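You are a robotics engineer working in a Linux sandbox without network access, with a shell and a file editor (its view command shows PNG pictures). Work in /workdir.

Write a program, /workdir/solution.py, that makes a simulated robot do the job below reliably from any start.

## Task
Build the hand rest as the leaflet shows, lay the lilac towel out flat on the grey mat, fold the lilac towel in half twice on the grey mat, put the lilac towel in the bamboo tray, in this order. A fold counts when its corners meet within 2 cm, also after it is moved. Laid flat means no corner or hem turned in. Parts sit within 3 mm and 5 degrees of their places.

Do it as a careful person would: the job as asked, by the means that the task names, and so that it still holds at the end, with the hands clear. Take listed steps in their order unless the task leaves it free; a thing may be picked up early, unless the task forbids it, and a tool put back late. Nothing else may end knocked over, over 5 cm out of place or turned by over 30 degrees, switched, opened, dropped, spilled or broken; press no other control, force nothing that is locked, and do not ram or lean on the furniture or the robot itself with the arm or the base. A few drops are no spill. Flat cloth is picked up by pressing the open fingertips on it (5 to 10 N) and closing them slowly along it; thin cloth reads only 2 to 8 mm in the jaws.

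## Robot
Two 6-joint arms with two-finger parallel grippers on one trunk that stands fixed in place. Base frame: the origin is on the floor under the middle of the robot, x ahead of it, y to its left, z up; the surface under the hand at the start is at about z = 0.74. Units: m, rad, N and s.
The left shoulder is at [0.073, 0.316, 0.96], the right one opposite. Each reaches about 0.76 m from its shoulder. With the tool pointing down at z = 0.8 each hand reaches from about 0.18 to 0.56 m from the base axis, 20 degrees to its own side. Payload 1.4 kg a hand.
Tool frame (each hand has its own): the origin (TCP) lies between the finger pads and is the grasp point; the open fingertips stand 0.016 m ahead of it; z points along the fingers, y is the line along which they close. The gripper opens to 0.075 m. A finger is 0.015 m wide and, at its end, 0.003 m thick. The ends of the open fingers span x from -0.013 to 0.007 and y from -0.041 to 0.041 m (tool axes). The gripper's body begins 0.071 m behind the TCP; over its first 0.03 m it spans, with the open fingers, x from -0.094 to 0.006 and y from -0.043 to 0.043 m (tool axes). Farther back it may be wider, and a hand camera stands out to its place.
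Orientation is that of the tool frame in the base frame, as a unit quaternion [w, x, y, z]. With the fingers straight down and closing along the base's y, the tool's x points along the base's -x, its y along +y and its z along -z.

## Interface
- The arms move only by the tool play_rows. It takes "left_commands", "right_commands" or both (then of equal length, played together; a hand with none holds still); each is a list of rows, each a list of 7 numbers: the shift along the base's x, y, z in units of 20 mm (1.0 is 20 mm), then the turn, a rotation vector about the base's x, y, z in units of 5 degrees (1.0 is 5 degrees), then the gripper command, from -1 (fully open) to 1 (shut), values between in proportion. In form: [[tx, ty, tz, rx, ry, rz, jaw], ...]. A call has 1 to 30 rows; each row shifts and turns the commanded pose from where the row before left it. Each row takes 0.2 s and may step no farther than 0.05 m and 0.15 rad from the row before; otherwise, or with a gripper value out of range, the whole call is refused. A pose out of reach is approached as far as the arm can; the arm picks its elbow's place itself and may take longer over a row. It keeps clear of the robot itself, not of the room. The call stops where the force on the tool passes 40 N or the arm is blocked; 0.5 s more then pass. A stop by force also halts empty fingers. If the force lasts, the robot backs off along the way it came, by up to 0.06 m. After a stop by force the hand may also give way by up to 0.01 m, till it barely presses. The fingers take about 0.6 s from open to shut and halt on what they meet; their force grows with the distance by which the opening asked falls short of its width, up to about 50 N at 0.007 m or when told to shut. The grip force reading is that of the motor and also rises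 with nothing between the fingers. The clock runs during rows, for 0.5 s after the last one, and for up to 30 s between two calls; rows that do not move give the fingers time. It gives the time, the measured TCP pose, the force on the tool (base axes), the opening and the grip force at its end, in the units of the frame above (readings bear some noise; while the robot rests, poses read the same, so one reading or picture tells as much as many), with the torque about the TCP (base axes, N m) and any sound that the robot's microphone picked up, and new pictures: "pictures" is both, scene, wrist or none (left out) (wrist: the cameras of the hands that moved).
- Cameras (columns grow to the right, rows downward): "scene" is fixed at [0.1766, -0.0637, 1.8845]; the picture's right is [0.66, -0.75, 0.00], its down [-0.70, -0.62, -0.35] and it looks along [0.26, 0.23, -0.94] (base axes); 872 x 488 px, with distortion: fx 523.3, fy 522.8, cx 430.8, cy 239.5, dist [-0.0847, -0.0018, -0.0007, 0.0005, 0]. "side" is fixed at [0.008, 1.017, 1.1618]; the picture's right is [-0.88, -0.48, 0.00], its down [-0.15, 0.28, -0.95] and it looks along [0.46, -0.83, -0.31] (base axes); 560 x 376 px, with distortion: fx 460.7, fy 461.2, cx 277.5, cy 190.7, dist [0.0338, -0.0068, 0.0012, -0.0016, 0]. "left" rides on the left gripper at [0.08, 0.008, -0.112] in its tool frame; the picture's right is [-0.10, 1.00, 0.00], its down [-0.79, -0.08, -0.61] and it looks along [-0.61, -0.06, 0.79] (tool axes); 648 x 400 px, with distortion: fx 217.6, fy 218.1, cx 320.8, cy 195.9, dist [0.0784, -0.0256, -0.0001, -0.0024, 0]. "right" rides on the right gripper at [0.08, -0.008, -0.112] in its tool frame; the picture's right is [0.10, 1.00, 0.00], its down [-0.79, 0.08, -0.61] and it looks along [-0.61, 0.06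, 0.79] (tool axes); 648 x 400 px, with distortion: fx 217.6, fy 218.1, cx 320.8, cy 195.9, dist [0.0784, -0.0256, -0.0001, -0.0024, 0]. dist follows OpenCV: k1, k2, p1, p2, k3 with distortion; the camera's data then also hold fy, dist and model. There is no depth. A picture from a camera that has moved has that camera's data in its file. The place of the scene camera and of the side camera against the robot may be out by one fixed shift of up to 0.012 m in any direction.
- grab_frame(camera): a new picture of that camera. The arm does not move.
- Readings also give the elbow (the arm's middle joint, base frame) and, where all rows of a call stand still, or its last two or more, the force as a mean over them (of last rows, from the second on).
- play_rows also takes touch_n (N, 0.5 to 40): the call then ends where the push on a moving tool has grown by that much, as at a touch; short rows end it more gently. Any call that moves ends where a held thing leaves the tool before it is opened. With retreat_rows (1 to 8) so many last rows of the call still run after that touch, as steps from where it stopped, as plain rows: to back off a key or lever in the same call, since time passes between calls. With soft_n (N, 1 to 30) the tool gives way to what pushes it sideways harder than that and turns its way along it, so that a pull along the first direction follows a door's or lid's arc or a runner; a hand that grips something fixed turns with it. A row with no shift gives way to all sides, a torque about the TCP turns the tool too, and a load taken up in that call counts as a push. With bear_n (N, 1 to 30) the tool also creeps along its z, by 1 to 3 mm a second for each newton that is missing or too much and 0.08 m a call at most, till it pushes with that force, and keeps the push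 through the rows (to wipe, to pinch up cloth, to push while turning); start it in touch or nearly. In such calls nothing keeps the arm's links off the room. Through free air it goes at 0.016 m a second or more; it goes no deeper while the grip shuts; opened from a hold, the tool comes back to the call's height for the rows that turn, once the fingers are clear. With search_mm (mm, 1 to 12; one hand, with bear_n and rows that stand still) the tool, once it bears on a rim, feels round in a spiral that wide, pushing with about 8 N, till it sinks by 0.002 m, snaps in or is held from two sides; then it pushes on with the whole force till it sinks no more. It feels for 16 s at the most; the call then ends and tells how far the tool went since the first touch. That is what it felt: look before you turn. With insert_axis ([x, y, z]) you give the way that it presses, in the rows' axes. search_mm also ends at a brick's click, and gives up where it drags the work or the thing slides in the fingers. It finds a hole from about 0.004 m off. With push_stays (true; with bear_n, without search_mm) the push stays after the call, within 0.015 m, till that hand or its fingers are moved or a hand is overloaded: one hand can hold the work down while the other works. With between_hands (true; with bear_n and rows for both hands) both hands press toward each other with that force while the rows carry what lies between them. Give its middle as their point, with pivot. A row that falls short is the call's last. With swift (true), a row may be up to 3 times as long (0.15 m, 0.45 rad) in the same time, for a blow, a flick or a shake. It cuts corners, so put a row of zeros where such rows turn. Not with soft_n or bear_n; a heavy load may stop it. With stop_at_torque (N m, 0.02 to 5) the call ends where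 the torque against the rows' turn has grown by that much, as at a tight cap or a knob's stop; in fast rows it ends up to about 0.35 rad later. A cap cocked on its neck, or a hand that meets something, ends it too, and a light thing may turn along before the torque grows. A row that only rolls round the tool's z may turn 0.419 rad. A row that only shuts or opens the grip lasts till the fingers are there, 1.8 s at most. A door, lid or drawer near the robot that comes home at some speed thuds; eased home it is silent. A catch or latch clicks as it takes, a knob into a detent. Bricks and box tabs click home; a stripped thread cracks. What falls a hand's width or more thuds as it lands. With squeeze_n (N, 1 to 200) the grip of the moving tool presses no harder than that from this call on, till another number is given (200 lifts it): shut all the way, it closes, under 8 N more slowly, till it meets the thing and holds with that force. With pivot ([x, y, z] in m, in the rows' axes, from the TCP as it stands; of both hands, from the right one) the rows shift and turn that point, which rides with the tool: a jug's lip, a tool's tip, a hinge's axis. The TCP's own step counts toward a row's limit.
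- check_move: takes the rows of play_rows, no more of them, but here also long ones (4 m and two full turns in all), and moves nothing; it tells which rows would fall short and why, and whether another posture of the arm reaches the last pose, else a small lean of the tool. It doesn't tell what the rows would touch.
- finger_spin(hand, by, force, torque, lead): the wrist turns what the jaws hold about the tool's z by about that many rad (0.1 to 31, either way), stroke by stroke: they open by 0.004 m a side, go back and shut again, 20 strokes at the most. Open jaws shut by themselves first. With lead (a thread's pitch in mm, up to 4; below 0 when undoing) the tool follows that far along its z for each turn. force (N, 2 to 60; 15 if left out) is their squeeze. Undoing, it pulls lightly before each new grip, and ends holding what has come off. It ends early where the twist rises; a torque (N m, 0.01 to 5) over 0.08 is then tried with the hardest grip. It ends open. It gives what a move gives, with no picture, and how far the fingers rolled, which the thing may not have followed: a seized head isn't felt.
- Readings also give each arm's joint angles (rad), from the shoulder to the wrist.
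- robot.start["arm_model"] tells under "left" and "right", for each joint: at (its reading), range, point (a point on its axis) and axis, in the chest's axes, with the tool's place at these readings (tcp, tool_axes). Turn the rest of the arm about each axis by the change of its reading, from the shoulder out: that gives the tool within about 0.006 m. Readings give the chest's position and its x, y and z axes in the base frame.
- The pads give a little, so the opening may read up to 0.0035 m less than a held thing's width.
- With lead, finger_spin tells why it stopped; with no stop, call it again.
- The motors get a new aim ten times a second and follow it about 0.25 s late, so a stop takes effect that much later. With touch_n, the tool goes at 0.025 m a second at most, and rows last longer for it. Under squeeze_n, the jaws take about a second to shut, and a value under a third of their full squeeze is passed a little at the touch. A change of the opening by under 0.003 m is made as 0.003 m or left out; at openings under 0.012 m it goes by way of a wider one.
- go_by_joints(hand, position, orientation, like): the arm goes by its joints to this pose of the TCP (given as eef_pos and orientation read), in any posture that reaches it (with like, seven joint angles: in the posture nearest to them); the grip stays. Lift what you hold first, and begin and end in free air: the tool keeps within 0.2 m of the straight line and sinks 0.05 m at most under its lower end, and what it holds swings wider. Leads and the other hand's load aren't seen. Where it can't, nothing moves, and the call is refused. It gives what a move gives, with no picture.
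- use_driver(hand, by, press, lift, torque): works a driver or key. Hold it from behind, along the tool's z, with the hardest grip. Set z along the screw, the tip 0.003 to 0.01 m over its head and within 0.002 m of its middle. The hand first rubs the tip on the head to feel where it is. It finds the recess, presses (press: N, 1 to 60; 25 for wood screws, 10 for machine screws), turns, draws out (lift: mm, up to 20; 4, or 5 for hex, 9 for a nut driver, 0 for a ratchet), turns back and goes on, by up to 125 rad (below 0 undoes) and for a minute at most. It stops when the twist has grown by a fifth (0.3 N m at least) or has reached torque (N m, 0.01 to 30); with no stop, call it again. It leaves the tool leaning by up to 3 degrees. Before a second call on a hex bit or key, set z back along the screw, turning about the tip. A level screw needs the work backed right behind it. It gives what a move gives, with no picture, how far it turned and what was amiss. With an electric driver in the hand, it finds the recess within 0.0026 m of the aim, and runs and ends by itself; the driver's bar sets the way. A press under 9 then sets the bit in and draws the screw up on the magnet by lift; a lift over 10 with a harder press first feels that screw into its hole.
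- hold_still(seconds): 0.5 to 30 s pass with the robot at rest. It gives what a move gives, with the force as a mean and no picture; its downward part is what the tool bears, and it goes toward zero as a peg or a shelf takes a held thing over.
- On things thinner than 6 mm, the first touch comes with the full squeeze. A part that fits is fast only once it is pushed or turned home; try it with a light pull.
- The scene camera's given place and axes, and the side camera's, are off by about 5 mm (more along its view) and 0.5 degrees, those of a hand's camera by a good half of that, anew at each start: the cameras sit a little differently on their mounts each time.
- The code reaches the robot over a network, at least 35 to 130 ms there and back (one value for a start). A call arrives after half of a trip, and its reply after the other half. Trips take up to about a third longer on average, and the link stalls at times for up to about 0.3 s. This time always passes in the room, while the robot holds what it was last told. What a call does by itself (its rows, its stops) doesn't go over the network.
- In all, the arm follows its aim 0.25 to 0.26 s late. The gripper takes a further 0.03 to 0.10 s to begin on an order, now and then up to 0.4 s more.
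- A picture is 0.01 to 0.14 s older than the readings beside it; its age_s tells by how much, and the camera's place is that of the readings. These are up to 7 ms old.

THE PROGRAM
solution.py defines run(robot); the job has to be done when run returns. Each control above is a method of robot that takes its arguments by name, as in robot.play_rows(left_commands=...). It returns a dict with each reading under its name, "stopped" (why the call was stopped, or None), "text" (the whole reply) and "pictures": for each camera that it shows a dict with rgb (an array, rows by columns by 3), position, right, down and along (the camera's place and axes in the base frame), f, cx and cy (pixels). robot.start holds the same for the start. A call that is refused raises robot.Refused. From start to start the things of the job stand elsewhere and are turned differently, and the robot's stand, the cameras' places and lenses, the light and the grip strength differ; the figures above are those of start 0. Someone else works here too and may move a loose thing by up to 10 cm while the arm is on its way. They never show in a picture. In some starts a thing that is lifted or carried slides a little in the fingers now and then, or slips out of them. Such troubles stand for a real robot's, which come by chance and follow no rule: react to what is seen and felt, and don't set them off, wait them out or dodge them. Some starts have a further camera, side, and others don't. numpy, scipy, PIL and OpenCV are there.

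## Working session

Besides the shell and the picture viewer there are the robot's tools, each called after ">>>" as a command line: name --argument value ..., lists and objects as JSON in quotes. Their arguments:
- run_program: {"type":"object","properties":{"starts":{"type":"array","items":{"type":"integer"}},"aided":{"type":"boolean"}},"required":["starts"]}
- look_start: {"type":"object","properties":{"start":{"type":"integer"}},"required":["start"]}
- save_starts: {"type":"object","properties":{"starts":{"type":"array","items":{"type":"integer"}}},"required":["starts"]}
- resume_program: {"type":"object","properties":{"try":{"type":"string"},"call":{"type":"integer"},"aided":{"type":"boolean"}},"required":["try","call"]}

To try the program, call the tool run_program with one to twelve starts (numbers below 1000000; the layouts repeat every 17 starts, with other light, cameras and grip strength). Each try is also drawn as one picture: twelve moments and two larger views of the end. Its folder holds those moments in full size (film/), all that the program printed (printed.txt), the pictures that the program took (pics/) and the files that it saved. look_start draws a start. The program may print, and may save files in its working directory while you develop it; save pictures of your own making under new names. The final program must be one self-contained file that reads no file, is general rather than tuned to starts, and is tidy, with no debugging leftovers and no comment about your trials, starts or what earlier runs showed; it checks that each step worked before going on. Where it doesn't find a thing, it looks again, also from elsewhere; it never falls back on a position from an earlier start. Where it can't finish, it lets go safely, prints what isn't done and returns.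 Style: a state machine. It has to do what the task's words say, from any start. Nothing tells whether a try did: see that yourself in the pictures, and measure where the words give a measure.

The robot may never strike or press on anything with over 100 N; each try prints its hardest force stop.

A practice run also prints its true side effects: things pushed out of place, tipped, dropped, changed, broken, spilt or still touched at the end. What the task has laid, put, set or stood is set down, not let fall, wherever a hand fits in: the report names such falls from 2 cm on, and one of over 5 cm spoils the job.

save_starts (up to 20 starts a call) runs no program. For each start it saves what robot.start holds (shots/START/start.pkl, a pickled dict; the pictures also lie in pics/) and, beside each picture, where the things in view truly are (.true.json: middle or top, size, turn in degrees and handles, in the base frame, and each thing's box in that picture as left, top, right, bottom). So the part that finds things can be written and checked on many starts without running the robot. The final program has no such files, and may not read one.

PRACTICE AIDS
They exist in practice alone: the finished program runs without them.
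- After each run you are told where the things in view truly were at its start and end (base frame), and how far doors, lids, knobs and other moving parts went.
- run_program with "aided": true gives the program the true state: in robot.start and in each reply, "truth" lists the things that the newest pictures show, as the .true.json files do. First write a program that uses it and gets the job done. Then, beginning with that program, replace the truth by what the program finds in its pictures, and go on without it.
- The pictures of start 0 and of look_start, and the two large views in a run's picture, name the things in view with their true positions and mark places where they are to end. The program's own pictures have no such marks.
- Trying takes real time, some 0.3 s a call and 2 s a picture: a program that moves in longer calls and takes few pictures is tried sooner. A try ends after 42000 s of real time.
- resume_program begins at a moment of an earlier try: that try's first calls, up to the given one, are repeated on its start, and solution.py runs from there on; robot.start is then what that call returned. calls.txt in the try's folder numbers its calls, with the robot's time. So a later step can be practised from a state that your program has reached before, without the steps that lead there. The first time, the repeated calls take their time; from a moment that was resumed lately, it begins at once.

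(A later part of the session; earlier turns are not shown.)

```bash
cd /workdir && cat src/55_transfer.py src/57_assembly.py
```

```text
# ---------------------------------------------------------------------------------------------
# Moving rigid parts
# ---------------------------------------------------------------------------------------------

LIFTS = (0.004, 0.012, 0.035, 0.06, 0.09, 0.12)
Grip = collections.namedtuple("Grip", "cost tool opening width lifts", defaults=[LIFTS[1:]])
Plan = collections.namedtuple("Plan", "cost thing grip goal lift")
NUDGES = 0.003 * np.array([[0, 0, 0], [0, 0, 0], [1, 0, 0], [-1, 0, 0], [0, 1, 0], [0, -1, 0]])


def clearance(points, boxes):
    """The least distance from the points to any of the boxes."""
    return min([np.linalg.norm(np.maximum(np.abs(solid.own(points)) - size / 2, 0), axis=1).min()
                for solid, size in boxes], default=1.0)


def box_points(size):
    return np.array(list(itertools.product(*[np.linspace(-s / 2, s / 2, 2 + int(s / 0.02)) for s in size])))


def way_between(start, goal, lift):
    """A thing's places from over its start to over its goal, all at the height of the lift."""
    level = max(start.middle[2] + lift, goal.middle[2] + min(lift, 0.015))
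    steps = [start.toward(goal, share) for share in np.linspace(0, 1, 9)]
    return [step.raised(level - step.middle[2]) for step in steps]


def plan_transfer(hand, size, choices, goals, boxes):
    """The cheapest way to take a thing by one of the (thing, grip) choices to one of the (cost, place) goals."""
    shape = box_points(size)

    def fits(tool, opening, margin):
        points = tool.points(hand_shape(opening))
        return hand.reaches(*tool) and points[:, 2].min() > TABLE_Z + 0.001 and clearance(points, boxes) > margin

    def stands_at(place, grip, opening, margin):
        return all(fits(place.raised(height).carrying(grip.tool), opening, margin) for height in (0.0, 0.05))

    def passes(plan, margin):
        way = way_between(plan.thing, plan.goal, plan.lift)
        return (stands_at(plan.goal, plan.grip, plan.grip.width + 0.016, margin)
                and all(clearance(step.points(shape), boxes) > margin + 0.003 for step in way[1:-1])
                and all(fits(step.carrying(plan.grip.tool), plan.grip.width, 0.004) for step in way))

    plans = []
    for margin, penalty in ((0.01, 0.0), (0.002, 0.5)):
        takes = [(thing, grip) for thing, grip in choices if stands_at(thing, grip, grip.opening, margin)]
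        for (thing, grip), (cost, goal) in itertools.product(takes, goals):
            cost += penalty + grip.cost + 0.04 * np.arccos(np.clip(np.sum(thing.axes * goal.axes) / 2 - 0.5, -1, 1))
            plans += [(Plan(cost + 4 * lift, thing, grip, goal, lift), margin) for lift in grip.lifts]
    return next((plan for plan, margin in sorted(plans, key=lambda pair: pair[0].cost) if passes(plan, margin)), None)


class Load:
    """A part on its way in a hand; offset is where the tool is in the part's own frame."""

    def __init__(self, hand, plan, name):
        self.hand, self.plan, self.name, self.offset = hand, plan, name, plan.grip.tool
        self.origin = plan.thing

    def __enter__(self):
        return self

    def __exit__(self, kind, *_):
        """Whatever went wrong, a part that is still in the hand is set down where it was taken."""
        if kind and self.hand.opening == 0.0:
            with contextlib.suppress(Trouble):
                self.check()
                self.go([self.place.raised(0.02)] + way_between(self.origin, self.plan.goal, self.plan.lift)[::-1],
                        speed=0.12)
                self.lower(self.origin, 0.01)
            self.release()

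    @property
    def place(self):
        return self.hand.pose.carrying(self.offset.relative(Solid.level(0 * X)))

    def seen_at(self, place):
        self.offset = place.relative(self.hand.pose)

    def check(self):
        if abs(self.hand.width - self.plan.grip.width) > 0.008:
            raise Trouble("the %s is not in the hand" % self.name)

    def hover(self, height):
        """Stands the open hand over the part, and gives its camera's picture."""
        self.hand.opening = self.plan.grip.opening
        self.hand.travel(*self.plan.thing.raised(height).carrying(self.offset))
        return self.hand.look()

    def take(self, thing, height, squeeze):
        """Goes down round the part from just above it and closes the jaws."""
        hand, tool = self.hand, thing.carrying(self.offset)
        hand.settle(*tool.raised(height))
        for _ in range(2):
            hand.move(*tool, touch_n=5)
            if hand.position[2] < tool.middle[2] + 0.003:
                break
        if hand.position[2] > tool.middle[2] + 0.006:
            raise Trouble("the fingers met something over the %s" % self.name)
        hand.grip(0.0, squeeze_n=squeeze)
        hand.rig.note("took")
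        self.origin = thing
        self.check()

    def go(self, places, **options):
        stopped = self.hand.rig.follow({self.hand.side: [place.carrying(self.offset) for place in places]}, **options)
        self.check()
        return stopped

    def carry(self, goal):
        """Lifts the part and takes it to over its goal."""
        way = way_between(self.plan.thing, goal, self.plan.lift)
        shift = at_height(self.place.middle - way[0].middle, 0.0)
        way = [step.nudged(np.r_[shift * share, 0, 0, 0]) for step, share in zip(way, np.linspace(1, 0, len(way)))]
        if self.go(way[:1], speed=0.1) or self.go(way[1:], speed=0.15):
            raise Trouble("the %s was stopped on its way" % self.name)

    def lower(self, goal, height):
        """Lowers the part from this height over its goal till it touches; gives how far above the goal that is."""
        self.hand.settle(*goal.raised(height).carrying(self.offset))
        self.go([goal.raised(-0.01)], touch_n=4)
        return self.place.middle[2] - goal.middle[2]

    def press(self, goal, force, **options):
        """Pushes the part down with this force; gives how far above its goal it then is."""
        self.hand.rig.play({self.hand.side: [row_for(0 * X, 0 * X, 0.0)] * 6}, bear_n=force, insert_axis=[0, 0, -1],
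                           **options)
        self.check()
        return self.place.middle[2] - goal.middle[2]

    def fit_into(self, seat, depth, aside, sight):
        """Pushes the part home in a seat so deep; sight(seat) finds the seat anew from just above it.

        The part is first set on the rim beside the seat, so that how far it sinks is known by feel."""
        rim = seat.raised(depth).nudged(np.r_[aside, 0, 0, 0])
        self.lower(rim, 0.012)
        rim_height = self.press(rim, 6) + 0.0015
        self.seen_at(self.place.raised(-rim_height))
        self.hand.rig.log("rim", rim_height)
        for nudge in NUDGES:
            self.go([self.place.raised(0.008), seat.raised(depth + 0.012)], speed=0.08, rest=1)
            seat = sight(seat)
            aim = Solid(seat.points(nudge), seat.axes)
            self.lower(aim, depth + 0.005)
            high = self.press(aim, 7)
            if high < depth - 0.004:
                high = self.press(aim, 16)
            self.hand.rig.log("pressed", high, self.place.middle - seat.middle)
            self.hand.rig.note("pressed")
            if -0.012 < high < 0.002:
                return self.release()
        raise Trouble("the %s would not go home" % self.name)

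    def release(self):
        self.hand.grip(min(self.plan.grip.opening, self.plan.grip.width + 0.016), rows=4)
        self.hand.rig.follow({self.hand.side: self.hand.over(*self.hand.pose)[:3]}, speed=0.12)
# ---------------------------------------------------------------------------------------------
# Building the hand rest
# ---------------------------------------------------------------------------------------------

OFF_MAT = 0.12
SPINS = np.arange(0, 2 * np.pi, np.pi / 10)


def tips_at(point, axes):
    """The tool with the lowest corner of its fingertips at the point's height, and their middle over the point."""
    ends = np.array([[-0.011, 0, TIP], [0.007, 0, TIP]]) @ axes.T
    return Solid(point - at_height(ends.mean(0), ends[:, 2].min()), axes)


def foot_grips():
    """Across the foot's middle; or, only to slide it, by the middle hole and an end hole or a long side."""
    for half, tilt in itertools.product((0.0, np.pi), np.arange(0.0, 0.6, 0.05)):
        yield Grip(0.5 * tilt + 0.1, tips_at(-0.004 * UP, tool_axes(half, tilt)), OPEN, 0.069, LIFTS)
        for (across, opening, width), sign in itertools.product(((X, 0.067, 0.051), (Y, 0.041, 0.027)), (1, -1)):
            point = at_height(sign * across * (opening / 2 + 0.0015), FOOT[2] / 2 - 0.008)
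            tool = tips_at(point, tool_axes(heading(across) - np.pi / 2 + half, tilt))
            yield Grip(0.5 * abs(tilt - 0.1) + 0.1 * across[1], tool, opening, width, LIFTS[:1])


def post_grip(tilt, below=0.012):
    return Grip(tilt, Solid((POST_LENGTH / 2 - below) * UP + 0.003 * -X, tool_axes(0.0, tilt)), 0.046, 0.021)


def cushion_grips():
    """Across the cushion's middle, where it has no leaning to tip in the fingers."""
    for tilt in np.arange(0.0, 0.6, 0.05):
        axes = tool_axes(0.0, tilt)
        yield Grip(tilt, Solid(-0.003 * X + 0.002 * UP, axes), OPEN, 0.053)


def spine(middles, yaw, size):
    """Points along the middle line of a long part, for each of its places."""
    return middles[:, None] + np.linspace(-0.5, 0.5, 9)[:, None] * (size[0] - 0.7 * size[1]) * bearing(yaw)[:2]


def least_on(bench, field, middles, yaw, size):
    """The least that a field of distances leaves beside a long part, for each of its places."""
    return sample(field, bench.chart.cells(spine(middles, yaw, size))).min(1) - 0.55 * size[1]


def spot_costs(hand, bench, middles, yaw, size, off_mat):
    """What speaks against these places for a long part: being near the mat, or too far or too near for the arm."""
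    outward = middles - SHOULDER[hand.side][:2]
    crowding = np.maximum(0, off_mat - least_on(bench, bench.off_mat, middles, yaw, size))
    return (100 * crowding ** 2 + 15 * np.maximum(0, np.linalg.norm(outward, axis=1) - 0.44)
            + 8 * np.maximum(0, 0.28 - spine(middles, yaw, size)[..., 0].min(1))
            + 0.1 * np.abs(wrap(yaw - np.arctan2(outward[:, 1], outward[:, 0]), np.pi)))


def spots_for(hand, bench, thing, size, room, off_mat, sliding=False):
    """The best free place for a long part at each turn, with its cost; when sliding, with a free way there."""
    middles, spots = bench.chart.points[::4, ::4].reshape(-1, 2), []
    shift = middles - thing.middle[:2]
    for twist in np.linspace(-np.pi / 2, np.pi / 2, 13):
        free = least_on(bench, room, middles, thing.yaw + twist, size)
        cost = (spot_costs(hand, bench, middles, thing.yaw + twist, size, off_mat) + 10 * (free < 0.012)
                + 12 * np.maximum(0, 0.03 - free) + 0.3 * np.linalg.norm(shift, axis=1))
        for share in np.linspace(0.2, 0.85, 5) if sliding else []:
            cost += 10 * (least_on(bench, room, middles - (1 - share) * shift, thing.yaw + share * twist, size) < 0.005)
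        if cost.min() < 10:
            spots.append((cost.min(), Solid.level(at_height(middles[cost.argmin()], thing.middle[2]), thing.yaw + twist)))
    return spots


def foot_spots(hand, bench, sliding, *gone):
    return spots_for(hand, bench, bench.foot, FOOT, bench.room((bench.foot, FOOT), *gone), OFF_MAT, sliding)


def foot_cost(hand, bench, foot):
    return spot_costs(hand, bench, foot.middle[None, :2], foot.yaw, FOOT, OFF_MAT)[0]


def cushion_is_in_the_way(hand, bench):
    """Whether the foot would find a much better place if the cushion were gone."""
    now, then = (min([cost for cost, _ in foot_spots(hand, bench, False, *gone)], default=10.0)
                 for gone in ([], [(bench.cushion, CUSHION)]))
    return then < min(now, foot_cost(hand, bench, bench.foot)) - 0.4


def plan_foot(hand, bench):
    """A move that takes the foot to a place clearly better for building and for the towel; None if there is none."""
    here = foot_cost(hand, bench, bench.foot)
    spots = [(cost, spot) for sliding in (True, False) for cost, spot in foot_spots(hand, bench, sliding)
             if cost < here - 0.3]
    return plan_transfer(hand, FOOT, [(bench.foot, grip) for grip in foot_grips()], spots, bench.obstacles(bench.foot))


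def move_foot(hand, plan):
    with Load(hand, plan, "foot") as load:
        foot, share = fit_foot(load.hover(0.024), plan.thing, ROUGHLY)
        hand.rig.log("foot", foot, share, plan)
        if share < 0.5:
            raise Trouble("the foot is not where it was")
        load.take(foot, 0.018, 25 if plan.lift < 0.01 else 200)
        load.seen_at(Solid(at_height(load.place.middle, plan.thing.middle[2]), foot.axes))
        load.carry(plan.goal)
        hand.rig.note("carried")
        load.lower(plan.goal, min(plan.lift, 0.008))
        load.release()


def take_post(load, bench, post):
    """Looks at the post again from above and takes it."""
    seen = post_near(load.hover(0.05), post, [other for other in bench.posts + bench.seated() if other is not post])
    load.hand.rig.log("post", seen, load.plan)
    if seen is None or stands(seen) != stands(post) or norm(seen.middle - post.middle) > 0.015:
        raise Trouble("the post is not where it was")
    twist = 0.0 if stands(post) else wrap(heading(seen.axes[:, 2]) - heading(post.axes[:, 2]), np.pi)
    seen = Solid(seen.middle, turn(twist * UP) @ load.plan.thing.axes)
    load.take(seen, 0.034, 40)
    load.seen_at(seen)


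def standing_grips(hand, post):
    radial = azimuth(hand.side, post.middle)
    return [(post.spun(radial + spin), post_grip(tilt)._replace(cost=tilt + 0.05 * abs(wrap(spin))))
            for spin in SPINS for tilt in np.arange(0.0, 0.65, 0.1)]


def lying_grips(post):
    """Across a lying post by either end, with the tool leaning along it one way or the other."""
    for half, tilt in itertools.product((0.0, np.pi), np.arange(-0.65, 0.8, 0.05)):
        thing = Solid(post.middle, turn(half * UP) @ post.axes)
        lying = lying_post(post.middle[:2], 0.0, post.middle[2] - POST[0] / 2)
        tool = tips_at(lying.middle + [0.012 * np.sign(-tilt), 0.0, -0.008], tool_axes(0.0, tilt))
        yield thing, Grip(0.3 * abs(tilt), lying.relative(tool), 0.046, 0.021)


def post_spots(hand, bench, post):
    """A few free places for a post that are in easy reach, with their costs."""
    room, points = bench.room((post, POST))[::4, ::4].ravel(), bench.chart.points[::4, ::4].reshape(-1, 2)
    cost = (10 * np.maximum(0, 0.06 - room) + 3 * np.abs(np.linalg.norm(points - SHOULDER[hand.side][:2], axis=1) - 0.37)
            + np.linalg.norm(points - post.middle[:2], axis=1) + 10 * (room < 0.025))
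    for _ in range(8):
        best = cost.argmin()
        if cost[best] < 10:
            yield cost[best], points[best]
        cost = np.where(np.linalg.norm(points - points[best], axis=1) < 0.05, np.inf, cost)


def stand_post_up(hand, bench, post):
    """Stands a fallen post on its end; if it lies badly for that, lays it where that can be done."""
    choices, spots = list(lying_grips(post)), list(post_spots(hand, bench, post))
    upright = [(cost, standing_post(place).spun(spin).spun(half, Y))
               for cost, place in spots for spin in SPINS[::2] for half in (0.0, np.pi)]
    across = [(cost, lying_post(place, azimuth(hand.side, place) + sign * np.pi / 2))
              for cost, place in spots for sign in (1, -1)]
    plan = (plan_transfer(hand, POST, choices, upright, bench.obstacles(post))
            or plan_transfer(hand, POST, choices, across, bench.obstacles(post)))
    if plan is None:
        raise Trouble("there is no way to pick a fallen post up")
    with Load(hand, plan, "post") as load:
        take_post(load, bench, post)
        load.carry(plan.goal)
        load.lower(plan.goal, 0.01)
        hand.rig.note("stood")
        load.release()


def fit_one_post(hand, bench, post):
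    """Takes a standing post and pushes it home in an empty hole."""
    empty = [hole for hole, filled in zip(HOLES, bench.filled) if not filled]
    hole = max(empty, key=lambda hole: norm(bench.foot.points(hole) - post.middle))
    seat = Solid.level(seated_post(bench.foot, hole).middle, azimuth(hand.side, bench.foot.points(hole)))
    plan = plan_transfer(hand, POST, standing_grips(hand, post),
                         [(0.1 * abs(wrap(spin)), seat.spun(spin)) for spin in SPINS], bench.obstacles(post))
    if plan is None:
        raise Trouble("there is no way to take a post to the foot")

    def sight(seat):
        view = hand.look()
        held = fit_post(view, load.place, IN_HAND, on_wood=False)[0]
        blind = view.standing(view.position, view.axes)
        for other in [held] + bench.seated():
            blind.hidden = blind.hidden | grown(post_pixels(view, other), 2)
        foot, share = fit_foot(blind, bench.foot.nudged(np.r_[seat.middle - plan.goal.middle, 0, 0, 0]), ROUGHLY)
        if share < 0.45:
            raise Trouble("the foot is not where it was")
        found = Solid(seated_post(foot, hole).middle, seat.axes)
        held = fit_post(view, held.raised(found.middle[2] - seat.middle[2]), IN_HAND, on_wood=False)[0]
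        hand.rig.log("over", foot, share, load.place.relative(held))
        hand.rig.note("over")
        load.seen_at(Solid(held.middle, load.place.axes))
        return found

    with Load(hand, plan, "post") as load:
        take_post(load, bench, post)
        aside = bench.foot.axes[:, 1] * np.copysign(0.016, bench.foot.own(SHOULDER[hand.side])[1])
        load.carry(plan.goal.nudged(np.r_[aside + HOLE_DEPTH * UP, 0, 0, 0]))
        load.fit_into(plan.goal, HOLE_DEPTH, aside, sight)


def plan_cushion(hand, bench, goals):
    """The load of the cushion for one of the goals; a hand that must lean across it rolls it as it closes."""
    choices = [(bench.cushion.spun(half).spun(roll, X).raised(0.03 * abs(roll)),
                grip._replace(cost=grip.cost + 1.5 * abs(roll)))
               for half in (0.0, np.pi) for roll in np.arange(-0.35, 0.36, 0.07) for grip in cushion_grips()]
    plan = plan_transfer(hand, CUSHION, choices, goals, bench.obstacles(bench.cushion))
    if plan is None:
        raise Trouble("there is no way to move the cushion")
    return Load(hand, plan, "cushion")


def take_cushion(load, bench):
    cushion, share = fit_cushion(load.hover(0.045), bench.cushion)
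    load.hand.rig.log("cushion", cushion, share, load.plan)
    if share < 0.5:
        raise Trouble("the cushion is not where it was")
    thing = cushion.carrying(bench.cushion.relative(load.plan.thing))
    load.take(thing, 0.04, 45)
    along = thing.axes[:, 0]
    load.seen_at(load.place.nudged(np.r_[along * (along @ (thing.middle - load.place.middle)), 0, 0, 0]))


def shelve_cushion(hand, bench):
    """Sets the cushion down on the mat for the time being."""
    room = np.where(bench.off_mat < 0.02, bench.room((bench.cushion, CUSHION)), 0.0)
    spots = spots_for(hand, bench, bench.cushion, CUSHION, room, -1.0)
    with plan_cushion(hand, bench, [(cost, spot.spun(half)) for cost, spot in spots for half in (0.0, np.pi)]) as load:
        take_cushion(load, bench)
        load.carry(load.plan.goal)
        load.lower(load.plan.goal, 0.008)
        load.release()


def fit_the_cushion(hand, bench):
    """Takes the cushion and pushes its sockets home over the posts."""
    with plan_cushion(hand, bench, [(0.0, seated_cushion(bench.foot).spun(half)) for half in (0.0, np.pi)]) as load:
        goal = load.plan.goal
        hand.opening = OPEN
        hand.travel(*goal.raised(SOCKET_DEPTH + 0.004).carrying(load.offset))
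        foot, share = fit_foot(hand.look(), bench.foot, ROUGHLY)
        hand.rig.log("foot", foot, share)
        hand.rig.note("foot", hand)
        seat = seated_cushion(foot).carrying(seated_cushion(bench.foot).relative(goal))
        take_cushion(load, bench)
        aside = 0.009 * seat.axes[:, 1]
        load.carry(seat.nudged(np.r_[aside + SOCKET_DEPTH * UP, 0, 0, 0]))
        hand.rig.note("carried")

        def sight(seat):
            held, share = fit_cushion(hand.look(), load.place, IN_HAND)
            hand.rig.log("over", load.place.relative(held), share)
            hand.rig.note("over")
            change = load.place.relative(held)
            load.seen_at(load.place.carrying(Solid.level(change.middle * Y, change.yaw)))
            return seat

        load.fit_into(seat, SOCKET_DEPTH, aside, sight)
```

```bash
cd /workdir && cat src/10_geom.py src/30_rig.py
```

```text
# ---------------------------------------------------------------------------------------------
# Geometry and kinematics
# ---------------------------------------------------------------------------------------------

def norm(v):
    return float(np.linalg.norm(v))


def unit(v):
    v = np.asarray(v, float)
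    return v / np.maximum(np.linalg.norm(v, axis=-1, keepdims=True), 1e-12)


def wrap(angle, period=2 * np.pi):
    return (angle + period / 2) % period - period / 2


def heading(v):
    return float(np.arctan2(v[1], v[0]))


def bearing(angle):
    return np.array([np.cos(angle), np.sin(angle), 0.0])


def at_height(point, z):
    return np.array([point[0], point[1], z])


def turn(vector):
    """The rotation matrix of a rotation vector."""
    return cv2.Rodrigues(np.asarray(vector, float))[0]


def turn_between(start, end):
    """The rotation vector, in base axes, that takes one orientation to another."""
    return Rotation.from_matrix(end @ start.T).as_rotvec()


class Solid(collections.namedtuple("Solid", "middle axes")):
    """Where a rigid thing is: its middle, and its own axes as columns."""

    @classmethod
    def level(cls, middle, yaw=0.0):
        return cls(np.asarray(middle, float), turn(yaw * UP))

    @property
    def yaw(self):
        return heading(self.axes[:, 0])

    def points(self, own):
        return self.middle + np.asarray(own) @ self.axes.T

    def own(self, points):
        return (np.asarray(points) - self.middle) @ self.axes

    def carrying(self, other):
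        """The place of something that is given in this thing's own frame."""
        return Solid(self.points(other.middle), self.axes @ other.axes)

    def relative(self, other):
        """The place of something in this thing's own frame."""
        return Solid(self.own(other.middle), self.axes.T @ other.axes)

    def nudged(self, change):
        return Solid(self.middle + change[:3], turn(change[3:6]) @ self.axes)

    def raised(self, height):
        return Solid(self.middle + height * UP, self.axes)

    def spun(self, angle, axis=UP):
        """Turned about one of its own axes."""
        return Solid(self.middle, self.axes @ turn(angle * axis))

    def toward(self, other, share):
        return self.nudged(share * np.r_[other.middle - self.middle, turn_between(self.axes, other.axes)])


def tool_axes(yaw, tilt=0.0, toward=None):
    """Fingers down with the camera looking along yaw, then leant by tilt in the heading toward."""
    toward = yaw if toward is None else toward
    return turn(-tilt * bearing(toward + np.pi / 2)) @ turn(yaw * UP) @ turn(np.pi * Y)


def tool_yaw(axes):
    return wrap(heading(axes[:, 1]) - np.pi / 2)


def arm_frames(side, q):
    """A point on each joint's axis, the axes, and the tool's orientation."""
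    base = turn(q[0] * UP)
    shoulder = SHOULDER[side] + SHOULDER_OFFSET * base[:, 0]
    elbow = shoulder + UPPER_ARM * base @ turn(q[1] * Y)[:, 2]
    pitch = elbow + FOREARM * base @ turn((q[1] + q[2] - FOREARM_BEND) * Y)[:, 2]
    hand = base @ turn((q[1] + q[2] + q[3]) * Y)
    wrist = pitch + WRIST * hand[:, 2]
    axes = hand @ turn(q[4] * X) @ turn(q[5] * UP)
    points = np.array([SHOULDER[side], shoulder, elbow, pitch, wrist, wrist])
    return points, np.array([UP, base[:, 1], base[:, 1], base[:, 1], hand[:, 0], axes[:, 2]]), axes


def forward(side, q):
    points, _, axes = arm_frames(side, q)
    return points[5] + axes @ WRIST_TO_TCP, axes


def inverse(side, position, axes):
    """The joint angles for a tool pose, and the span from the shoulder to the wrist."""
    wrist = position - axes @ WRIST_TO_TCP - SHOULDER[side]
    base = heading(wrist)
    back = turn(-base * UP)
    wrist, local = back @ wrist, back @ axes
    swing = -np.arcsin(np.clip(local[1, 2], -1, 1))
    pitch = np.arctan2(local[0, 2], local[2, 2]) % (2 * np.pi)
    rest = (turn(pitch * Y) @ turn(swing * X)).T @ local
    out = wrist[0] - WRIST * np.sin(pitch) - SHOULDER_OFFSET
    high = wrist[2] - WRIST * np.cos(pitch)
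    span = np.hypot(out, high)
    bend = np.arccos(np.clip((span ** 2 - UPPER_ARM ** 2 - FOREARM ** 2) / (2 * UPPER_ARM * FOREARM), -1, 1))
    lift = np.arctan2(out, high) - np.arctan2(FOREARM * np.sin(bend), UPPER_ARM + FOREARM * np.cos(bend))
    elbow = bend + FOREARM_BEND
    return np.array([base, lift, elbow, pitch - lift - elbow, swing, heading(rest[:, 0])]), span


def azimuth(side, point):
    return heading(np.asarray(point)[:2] - SHOULDER[side][:2])


def gravity_torques(side, q):
    """Roughly what the arm's own weight loads each joint with (N m)."""
    points, axes, tool = arm_frames(side, q)
    masses = np.array([0.0, 1.2, 1.0, 0.45, 0.4, 0.7])
    centres = (points + np.roll(points, -1, 0)) / 2
    centres[5] = points[5] + 0.07 * tool[:, 2]
    moments = [(masses[j:, None] * (centres[j:] - points[j])).sum(0) for j in range(6)]
    return (np.cross(moments, -9.81 * UP) * axes).sum(1)


def rectangle(size, step):
    """Points round a centred rectangle, and their outward normals."""
    points, normals = [], []
    for axis, sign in itertools.product((0, 1), (1, -1)):
        normal, along, length = sign * np.eye(3)[axis], np.eye(3)[1 - axis], size[1 - axis]
        count = max(2, round(length / step))
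        for t in (np.arange(count) + 0.5) / count - 0.5:
            points.append(normal * size[axis] / 2 + along * t * length)
            normals.append(normal)
    return np.array(points), np.array(normals)


def placed(points, pose):
    """Points of a thing's own frame in the base frame; pose is x, y, z and yaw."""
    return np.asarray(points) @ turn(pose[3] * UP).T + pose[:3]
# ---------------------------------------------------------------------------------------------
# The arms
# ---------------------------------------------------------------------------------------------

# Edges of the open left gripper as its camera sees them (tool frame, mm), clockwise in the picture.
GRIPPER_EDGES = 1e-3 * np.array([
    [-35.0, -61.9, -62.1, 6.4, -62.4, -61.8], [6.4, -60.1, -51.0, 6.2, -45.5, -15.3],
    [6.0, -44.3, -10.6, 5.9, -40.8, 9.2], [-10.5, -37.6, 9.4, -58.4, -37.5, -60.5],
    [-1.8, -17.8, -70.3, -1.8, -0.5, -70.3], [6.1, 7.3, -64.0, 6.1, 24.1, -63.9],
    [-42.8, 37.6, -37.8, -10.7, 37.5, 13.2], [5.8, 40.7, 7.7, 5.7, 44.2, -11.2],
    [5.8, 45.7, -15.8, 5.6, 58.8, -46.7], [6.3, 61.9, -68.9, -24.8, 62.4, -68.6]]).reshape(-1, 2, 3)
# Corners of a finger from its pad outward, and of the gripper's body (tool frame).
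FINGER = 1e-3 * np.array([[6, 0, 16], [-10, 0, 16], [6, 3, 16], [-10, 3, 16], [6, 24, -51], [6, 25, -69],
                          [6, 0, -69], [-70, 0, -69], [-70, 25, -69]])
GRIPPER_BODY = 1e-3 * np.array(list(itertools.product((7, -94), (-45, 45), (-63, -105, -160))))

# How far an arm may be from its readings: joint zeros, base shift, base tilt, two link lengths, sag.
ARM_SPREAD = np.r_[np.radians([0.8, 1.5, 1.5, 2.5, 1.5, 2.5]), 0.015, 0.015, 0.004, np.radians([0.8, 1.0]),
                   0.0025, 0.0025, np.radians([0.02, 0.04, 0.15, 0.2])]
SAG = np.radians([0.0, 0.03, 0.04, 0.5, 0.7, 0.0])
MOUNT_SPREAD = np.array([0.003, 0.003, 0.006, 0.005, 0.005, 0.005])


@functools.cache
def hand_shape(opening):
    """Points on the outside of the fingers, the gripper's body and the camera (tool frame)."""
    fingers = [[x, side * (opening / 2 + out * (0.003 + 0.022 * up)), TIP - 0.085 * up]
               for up in np.linspace(0, 1, 7) for x in np.linspace(-0.011 - 0.058 * up, 0.007, 2 + round(4 * up))
               for side in (-1, 1) for out in (0, 1)]
    body = itertools.product(np.linspace(-0.094, 0.006, 6), np.linspace(-0.065, 0.065, 7), [-0.071])
    camera = itertools.product((0.065, 0.098), (-0.02, 0.02), (-0.1, -0.125))
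    return np.vstack([fingers, list(body), list(camera)])


def read_pose(reply, side):
    w, x, y, z = reply[side + "_orientation"]
    return np.array(reply[side + "_eef_pos"], float), Rotation.from_quat([x, y, z, w]).as_matrix()


class Posture:
    """A tool pose as the motors read it; tells where things on the hand truly are."""

    def __init__(self, side, position, axes):
        self.side = side
        self.q = inverse(side, position, axes)[0]
        self.load = gravity_torques(side, self.q)
        self.read = forward(side, self.q)

    def truly(self, errors, position, axes):
        q = self.q + errors[:6] + self.load * (SAG + np.r_[0.0, errors[13:17], 0.0])
        points, _, tool = arm_frames(self.side, q)
        tcp = points[5] + tool @ WRIST_TO_TCP + errors[11:13] @ unit(np.diff(points[1:4], axis=0))
        tilt = turn([errors[9], errors[10], 0.0])
        tcp = SHOULDER[self.side] + errors[6:9] + tilt @ (tcp - SHOULDER[self.side])
        change = tilt @ tool @ self.read[1].T
        return tcp + change @ (position - self.read[0]), change @ axes


class Hand:
    """One arm: its calibration and its latest readings, as true poses."""

    def __init__(self, rig, side):
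        self.rig, self.side = rig, side
        self.errors = np.zeros(len(ARM_SPREAD))
        self.mount = np.zeros(6)
        self.opening = OPEN

    def true_pose(self, position, axes):
        return Posture(self.side, position, axes).truly(self.errors, position, axes)

    def read_for(self, position, axes):
        """The reading at which the tool truly has this pose."""
        guess = position, axes
        for _ in range(3):
            there = self.true_pose(*guess)
            guess = guess[0] + position - there[0], axes @ there[1].T @ guess[1]
        return guess

    @property
    def pose(self):
        return Solid(*self.true_pose(*read_pose(self.rig.reply, self.side)))

    @property
    def position(self):
        return self.pose[0]

    @property
    def axes(self):
        return self.pose[1]

    @property
    def fingertips(self):
        position, axes = self.pose
        return position + TIP * axes[:, 2]

    @property
    def width(self):
        return float(self.rig.reply[self.side + "_width"])

    @property
    def force(self):
        reply = self.rig.reply
        return np.array(reply.get(self.side + "_mean force", reply[self.side + "_force"]), float)

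    def reaches(self, position, axes, margin=0.1):
        """Whether the arm gets to this pose within its joints' ranges and clear of the robot's own stand."""
        position = position - self.errors[6:9]
        q, span = inverse(self.side, position, axes)
        q -= self.errors[:6]
        if span > 0.502 or np.any(q < JOINT_LOW + margin) or np.any(q > JOINT_HIGH - margin):
            return False
        points = position + hand_shape(0.05) @ axes.T
        in_stand = np.all(np.c_[points[:, 0], np.abs(points[:, 1]), points[:, 2]] < STAND, axis=1)
        return not in_stand.any() and np.linalg.norm((points - SHOULDER[self.side])[:, :2], axis=1).min() > 0.075

    def least_tilt(self, points, yaw, least=0.0, most=1.3, toward=None):
        """How far the tool must lean, outward if not told otherwise, to reach all the points; None if it can't."""
        points = np.atleast_2d(points)
        toward = azimuth(self.side, points.mean(0)) if toward is None else toward
        for tilt in np.arange(least, most + 1e-6, 0.025):
            if all(self.reaches(point, tool_axes(yaw, tilt, toward)) for point in points):
                return tilt
        return None

    def route(self, points, yaws, least=0.0):
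        """Poses at the points, each leaning outward as far as it and its neighbours need."""
        yaws = np.broadcast_to(yaws, len(points))
        tilts = [self.least_tilt(point, yaw, least) for point, yaw in zip(points, yaws)]
        if None in tilts:
            raise Trouble("the way is out of reach")
        tilts = ndimage.maximum_filter1d(tilts, 3)
        return [(point, tool_axes(yaw, tilt, azimuth(self.side, point))) for point, yaw, tilt in zip(points, yaws, tilts)]

    def corrected(self, view, reply):
        """A picture of this hand's camera with its true pose, and with the gripper blanked out."""
        position, axes = read_pose(reply, self.side)
        view = view.nudged(self.mount)
        hidden = np.zeros(view.hidden.shape, np.uint8)
        finger = FINGER + reply[self.side + "_width"] / 2 * Y
        for part in (finger, finger * [1, -1, 1], GRIPPER_BODY):
            pixels = np.clip(view.pixels(position + part @ axes.T), -2000, 2000)
            cv2.fillConvexPoly(hidden, cv2.convexHull(pixels.round().astype(np.int32)), 1)
        view = view.standing(*Posture(self.side, position, axes).truly(self.errors, view.position, view.axes))
        view.hidden = grown(hidden, 3)
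        return view

    def look(self):
        return self.corrected(self.rig.grab(self.side), self.rig.reply)

    def move(self, position, axes=None, **options):
        """Goes there in a straight line."""
        return self.rig.follow({self.side: [(position, self.axes if axes is None else axes)]}, **options)

    def shift(self, step, **options):
        return self.move(self.position + step, **options)

    def settle(self, position, axes, within=0.0008):
        """Goes there and takes up what the soft joints leave over."""
        for _ in range(4):
            stopped = self.move(position, axes, speed=0.12, rest=1)
            if stopped or norm(self.position - position) < within:
                return stopped
        return None

    def over(self, position, axes):
        """The way up from a pose to where the hand clears everything, drawn in as far as the arm's reach asks."""
        way = [(position, axes)]
        for z in np.linspace(position[2], TRAVEL_Z, 4)[1:] if position[2] < TRAVEL_Z - 0.01 else []:
            position = at_height(position, z)
            while not self.reaches(position, axes, 0.05) and norm((position - SHOULDER[self.side])[:2]) > 0.36:
                position = position - 0.005 * bearing(azimuth(self.side, position))
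            way.append((position, axes))
        return way

    def way_to(self, position, axes):
        """Up, across and down to the pose."""
        up, down = self.over(*self.pose), self.over(position, axes)[::-1]
        return up[1:] + self.swing(*down[0], up[-1]) + down[1:]

    def travel(self, position, axes):
        if self.rig.follow({self.side: self.way_to(position, axes)}):
            raise Trouble("the %s hand was stopped on its way" % self.side)

    def swing(self, position, axes, start=None):
        """The way there that turns each joint evenly."""
        start, end = inverse(self.side, *(start or self.pose))[0], inverse(self.side, position, axes)[0]
        count = 1 + int(np.abs(end - start).max() / 0.25)
        return [forward(self.side, start + (end - start) * k / count) for k in range(1, count)] + [(position, axes)]

    def grip(self, opening, rows=1, **options):
        """Takes the jaws to this opening over so many rows."""
        steps = np.linspace(max(self.opening, self.width) if opening < self.opening else self.width, opening, rows + 1)
        self.opening = opening
        return self.rig.play({self.side: [row_for(0 * X, 0 * X, w) for w in steps[1:]]}, **options)


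def row_for(shift, spin, opening):
    """One row of play_rows from a shift (m), a rotation vector (rad) and the jaws' opening (m)."""
    return np.r_[shift / 0.02, spin / np.radians(5), np.clip(1 - 2 * opening / OPEN, -1, 1)].tolist()


class Rig:
    """The robot, moved and seen through its calibration."""

    def __init__(self, robot):
        self.robot, self.reply = robot, robot.start
        self.hands = {side: Hand(self, side) for side in SIDES}
        self.left, self.right = self.hands["left"], self.hands["right"]
        self.scene_change = np.zeros(6)
        self.greys = {}

    def grab(self, camera):
        view = View.of(self.robot.grab_frame(camera=camera)["pictures"][camera])
        view.grey = self.greys.get(camera)
        return view

    def scene(self):
        return self.grab("scene").nudged(self.scene_change)

    def play(self, rows, **options):
        """Plays rows for one hand or both; gives the reason if that stopped early."""
        count = len(next(iter(rows.values())))
        size = int(np.ceil(count / np.ceil(count / 30)))
        for first in range(0, count, size):
            part = {side + "_commands": some[first:first + size] for side, some in rows.items()}
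            self.reply = self.robot.play_rows(**part, **options)
            if self.reply["stopped"]:
                return self.reply["stopped"]
            if "out of reach" in self.reply["text"]:
                return "out of reach"
        return None

    def follow(self, routes, speed=0.22, rest=0, **options):
        """Moves the hands together through their lists of poses, then rests for some rows."""
        legs = max(len(route) for route in routes.values())
        now = {side: read_pose(self.reply, side) for side in routes}
        rows = {side: [] for side in routes}
        for leg in range(legs):
            steps = {}
            for side, route in routes.items():
                goal = self.hands[side].read_for(*route[min(leg, len(route) - 1)])
                steps[side] = goal[0] - now[side][0], turn_between(now[side][1], goal[1])
                now[side] = goal
            count = 1 + int(max(max(norm(shift) / (0.2 * speed), norm(spin) / 0.14) for shift, spin in steps.values()))
            for side, (shift, spin) in steps.items():
                rows[side] += [row_for(shift / count, spin / count, self.hands[side].opening)] * count
        for side in routes:
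            rows[side] += [row_for(0 * X, 0 * X, self.hands[side].opening)] * rest
        return self.play(rows, **options)

    def park(self, *hands):
        """Swings the hands up and out to their sides, clear of the table and of the scene camera's view."""
        for _ in range(3):
            places = {hand: (PARK * [1, SIGN[hand.side], 1], tool_axes(1.3 * SIGN[hand.side]))
                      for hand in hands or self.hands.values()}
            routes = {hand.side: hand.way_to(*place) for hand, place in places.items()
                      if norm(hand.position - place[0]) > 0.04}
            if not routes or not self.follow(routes):
                return
```

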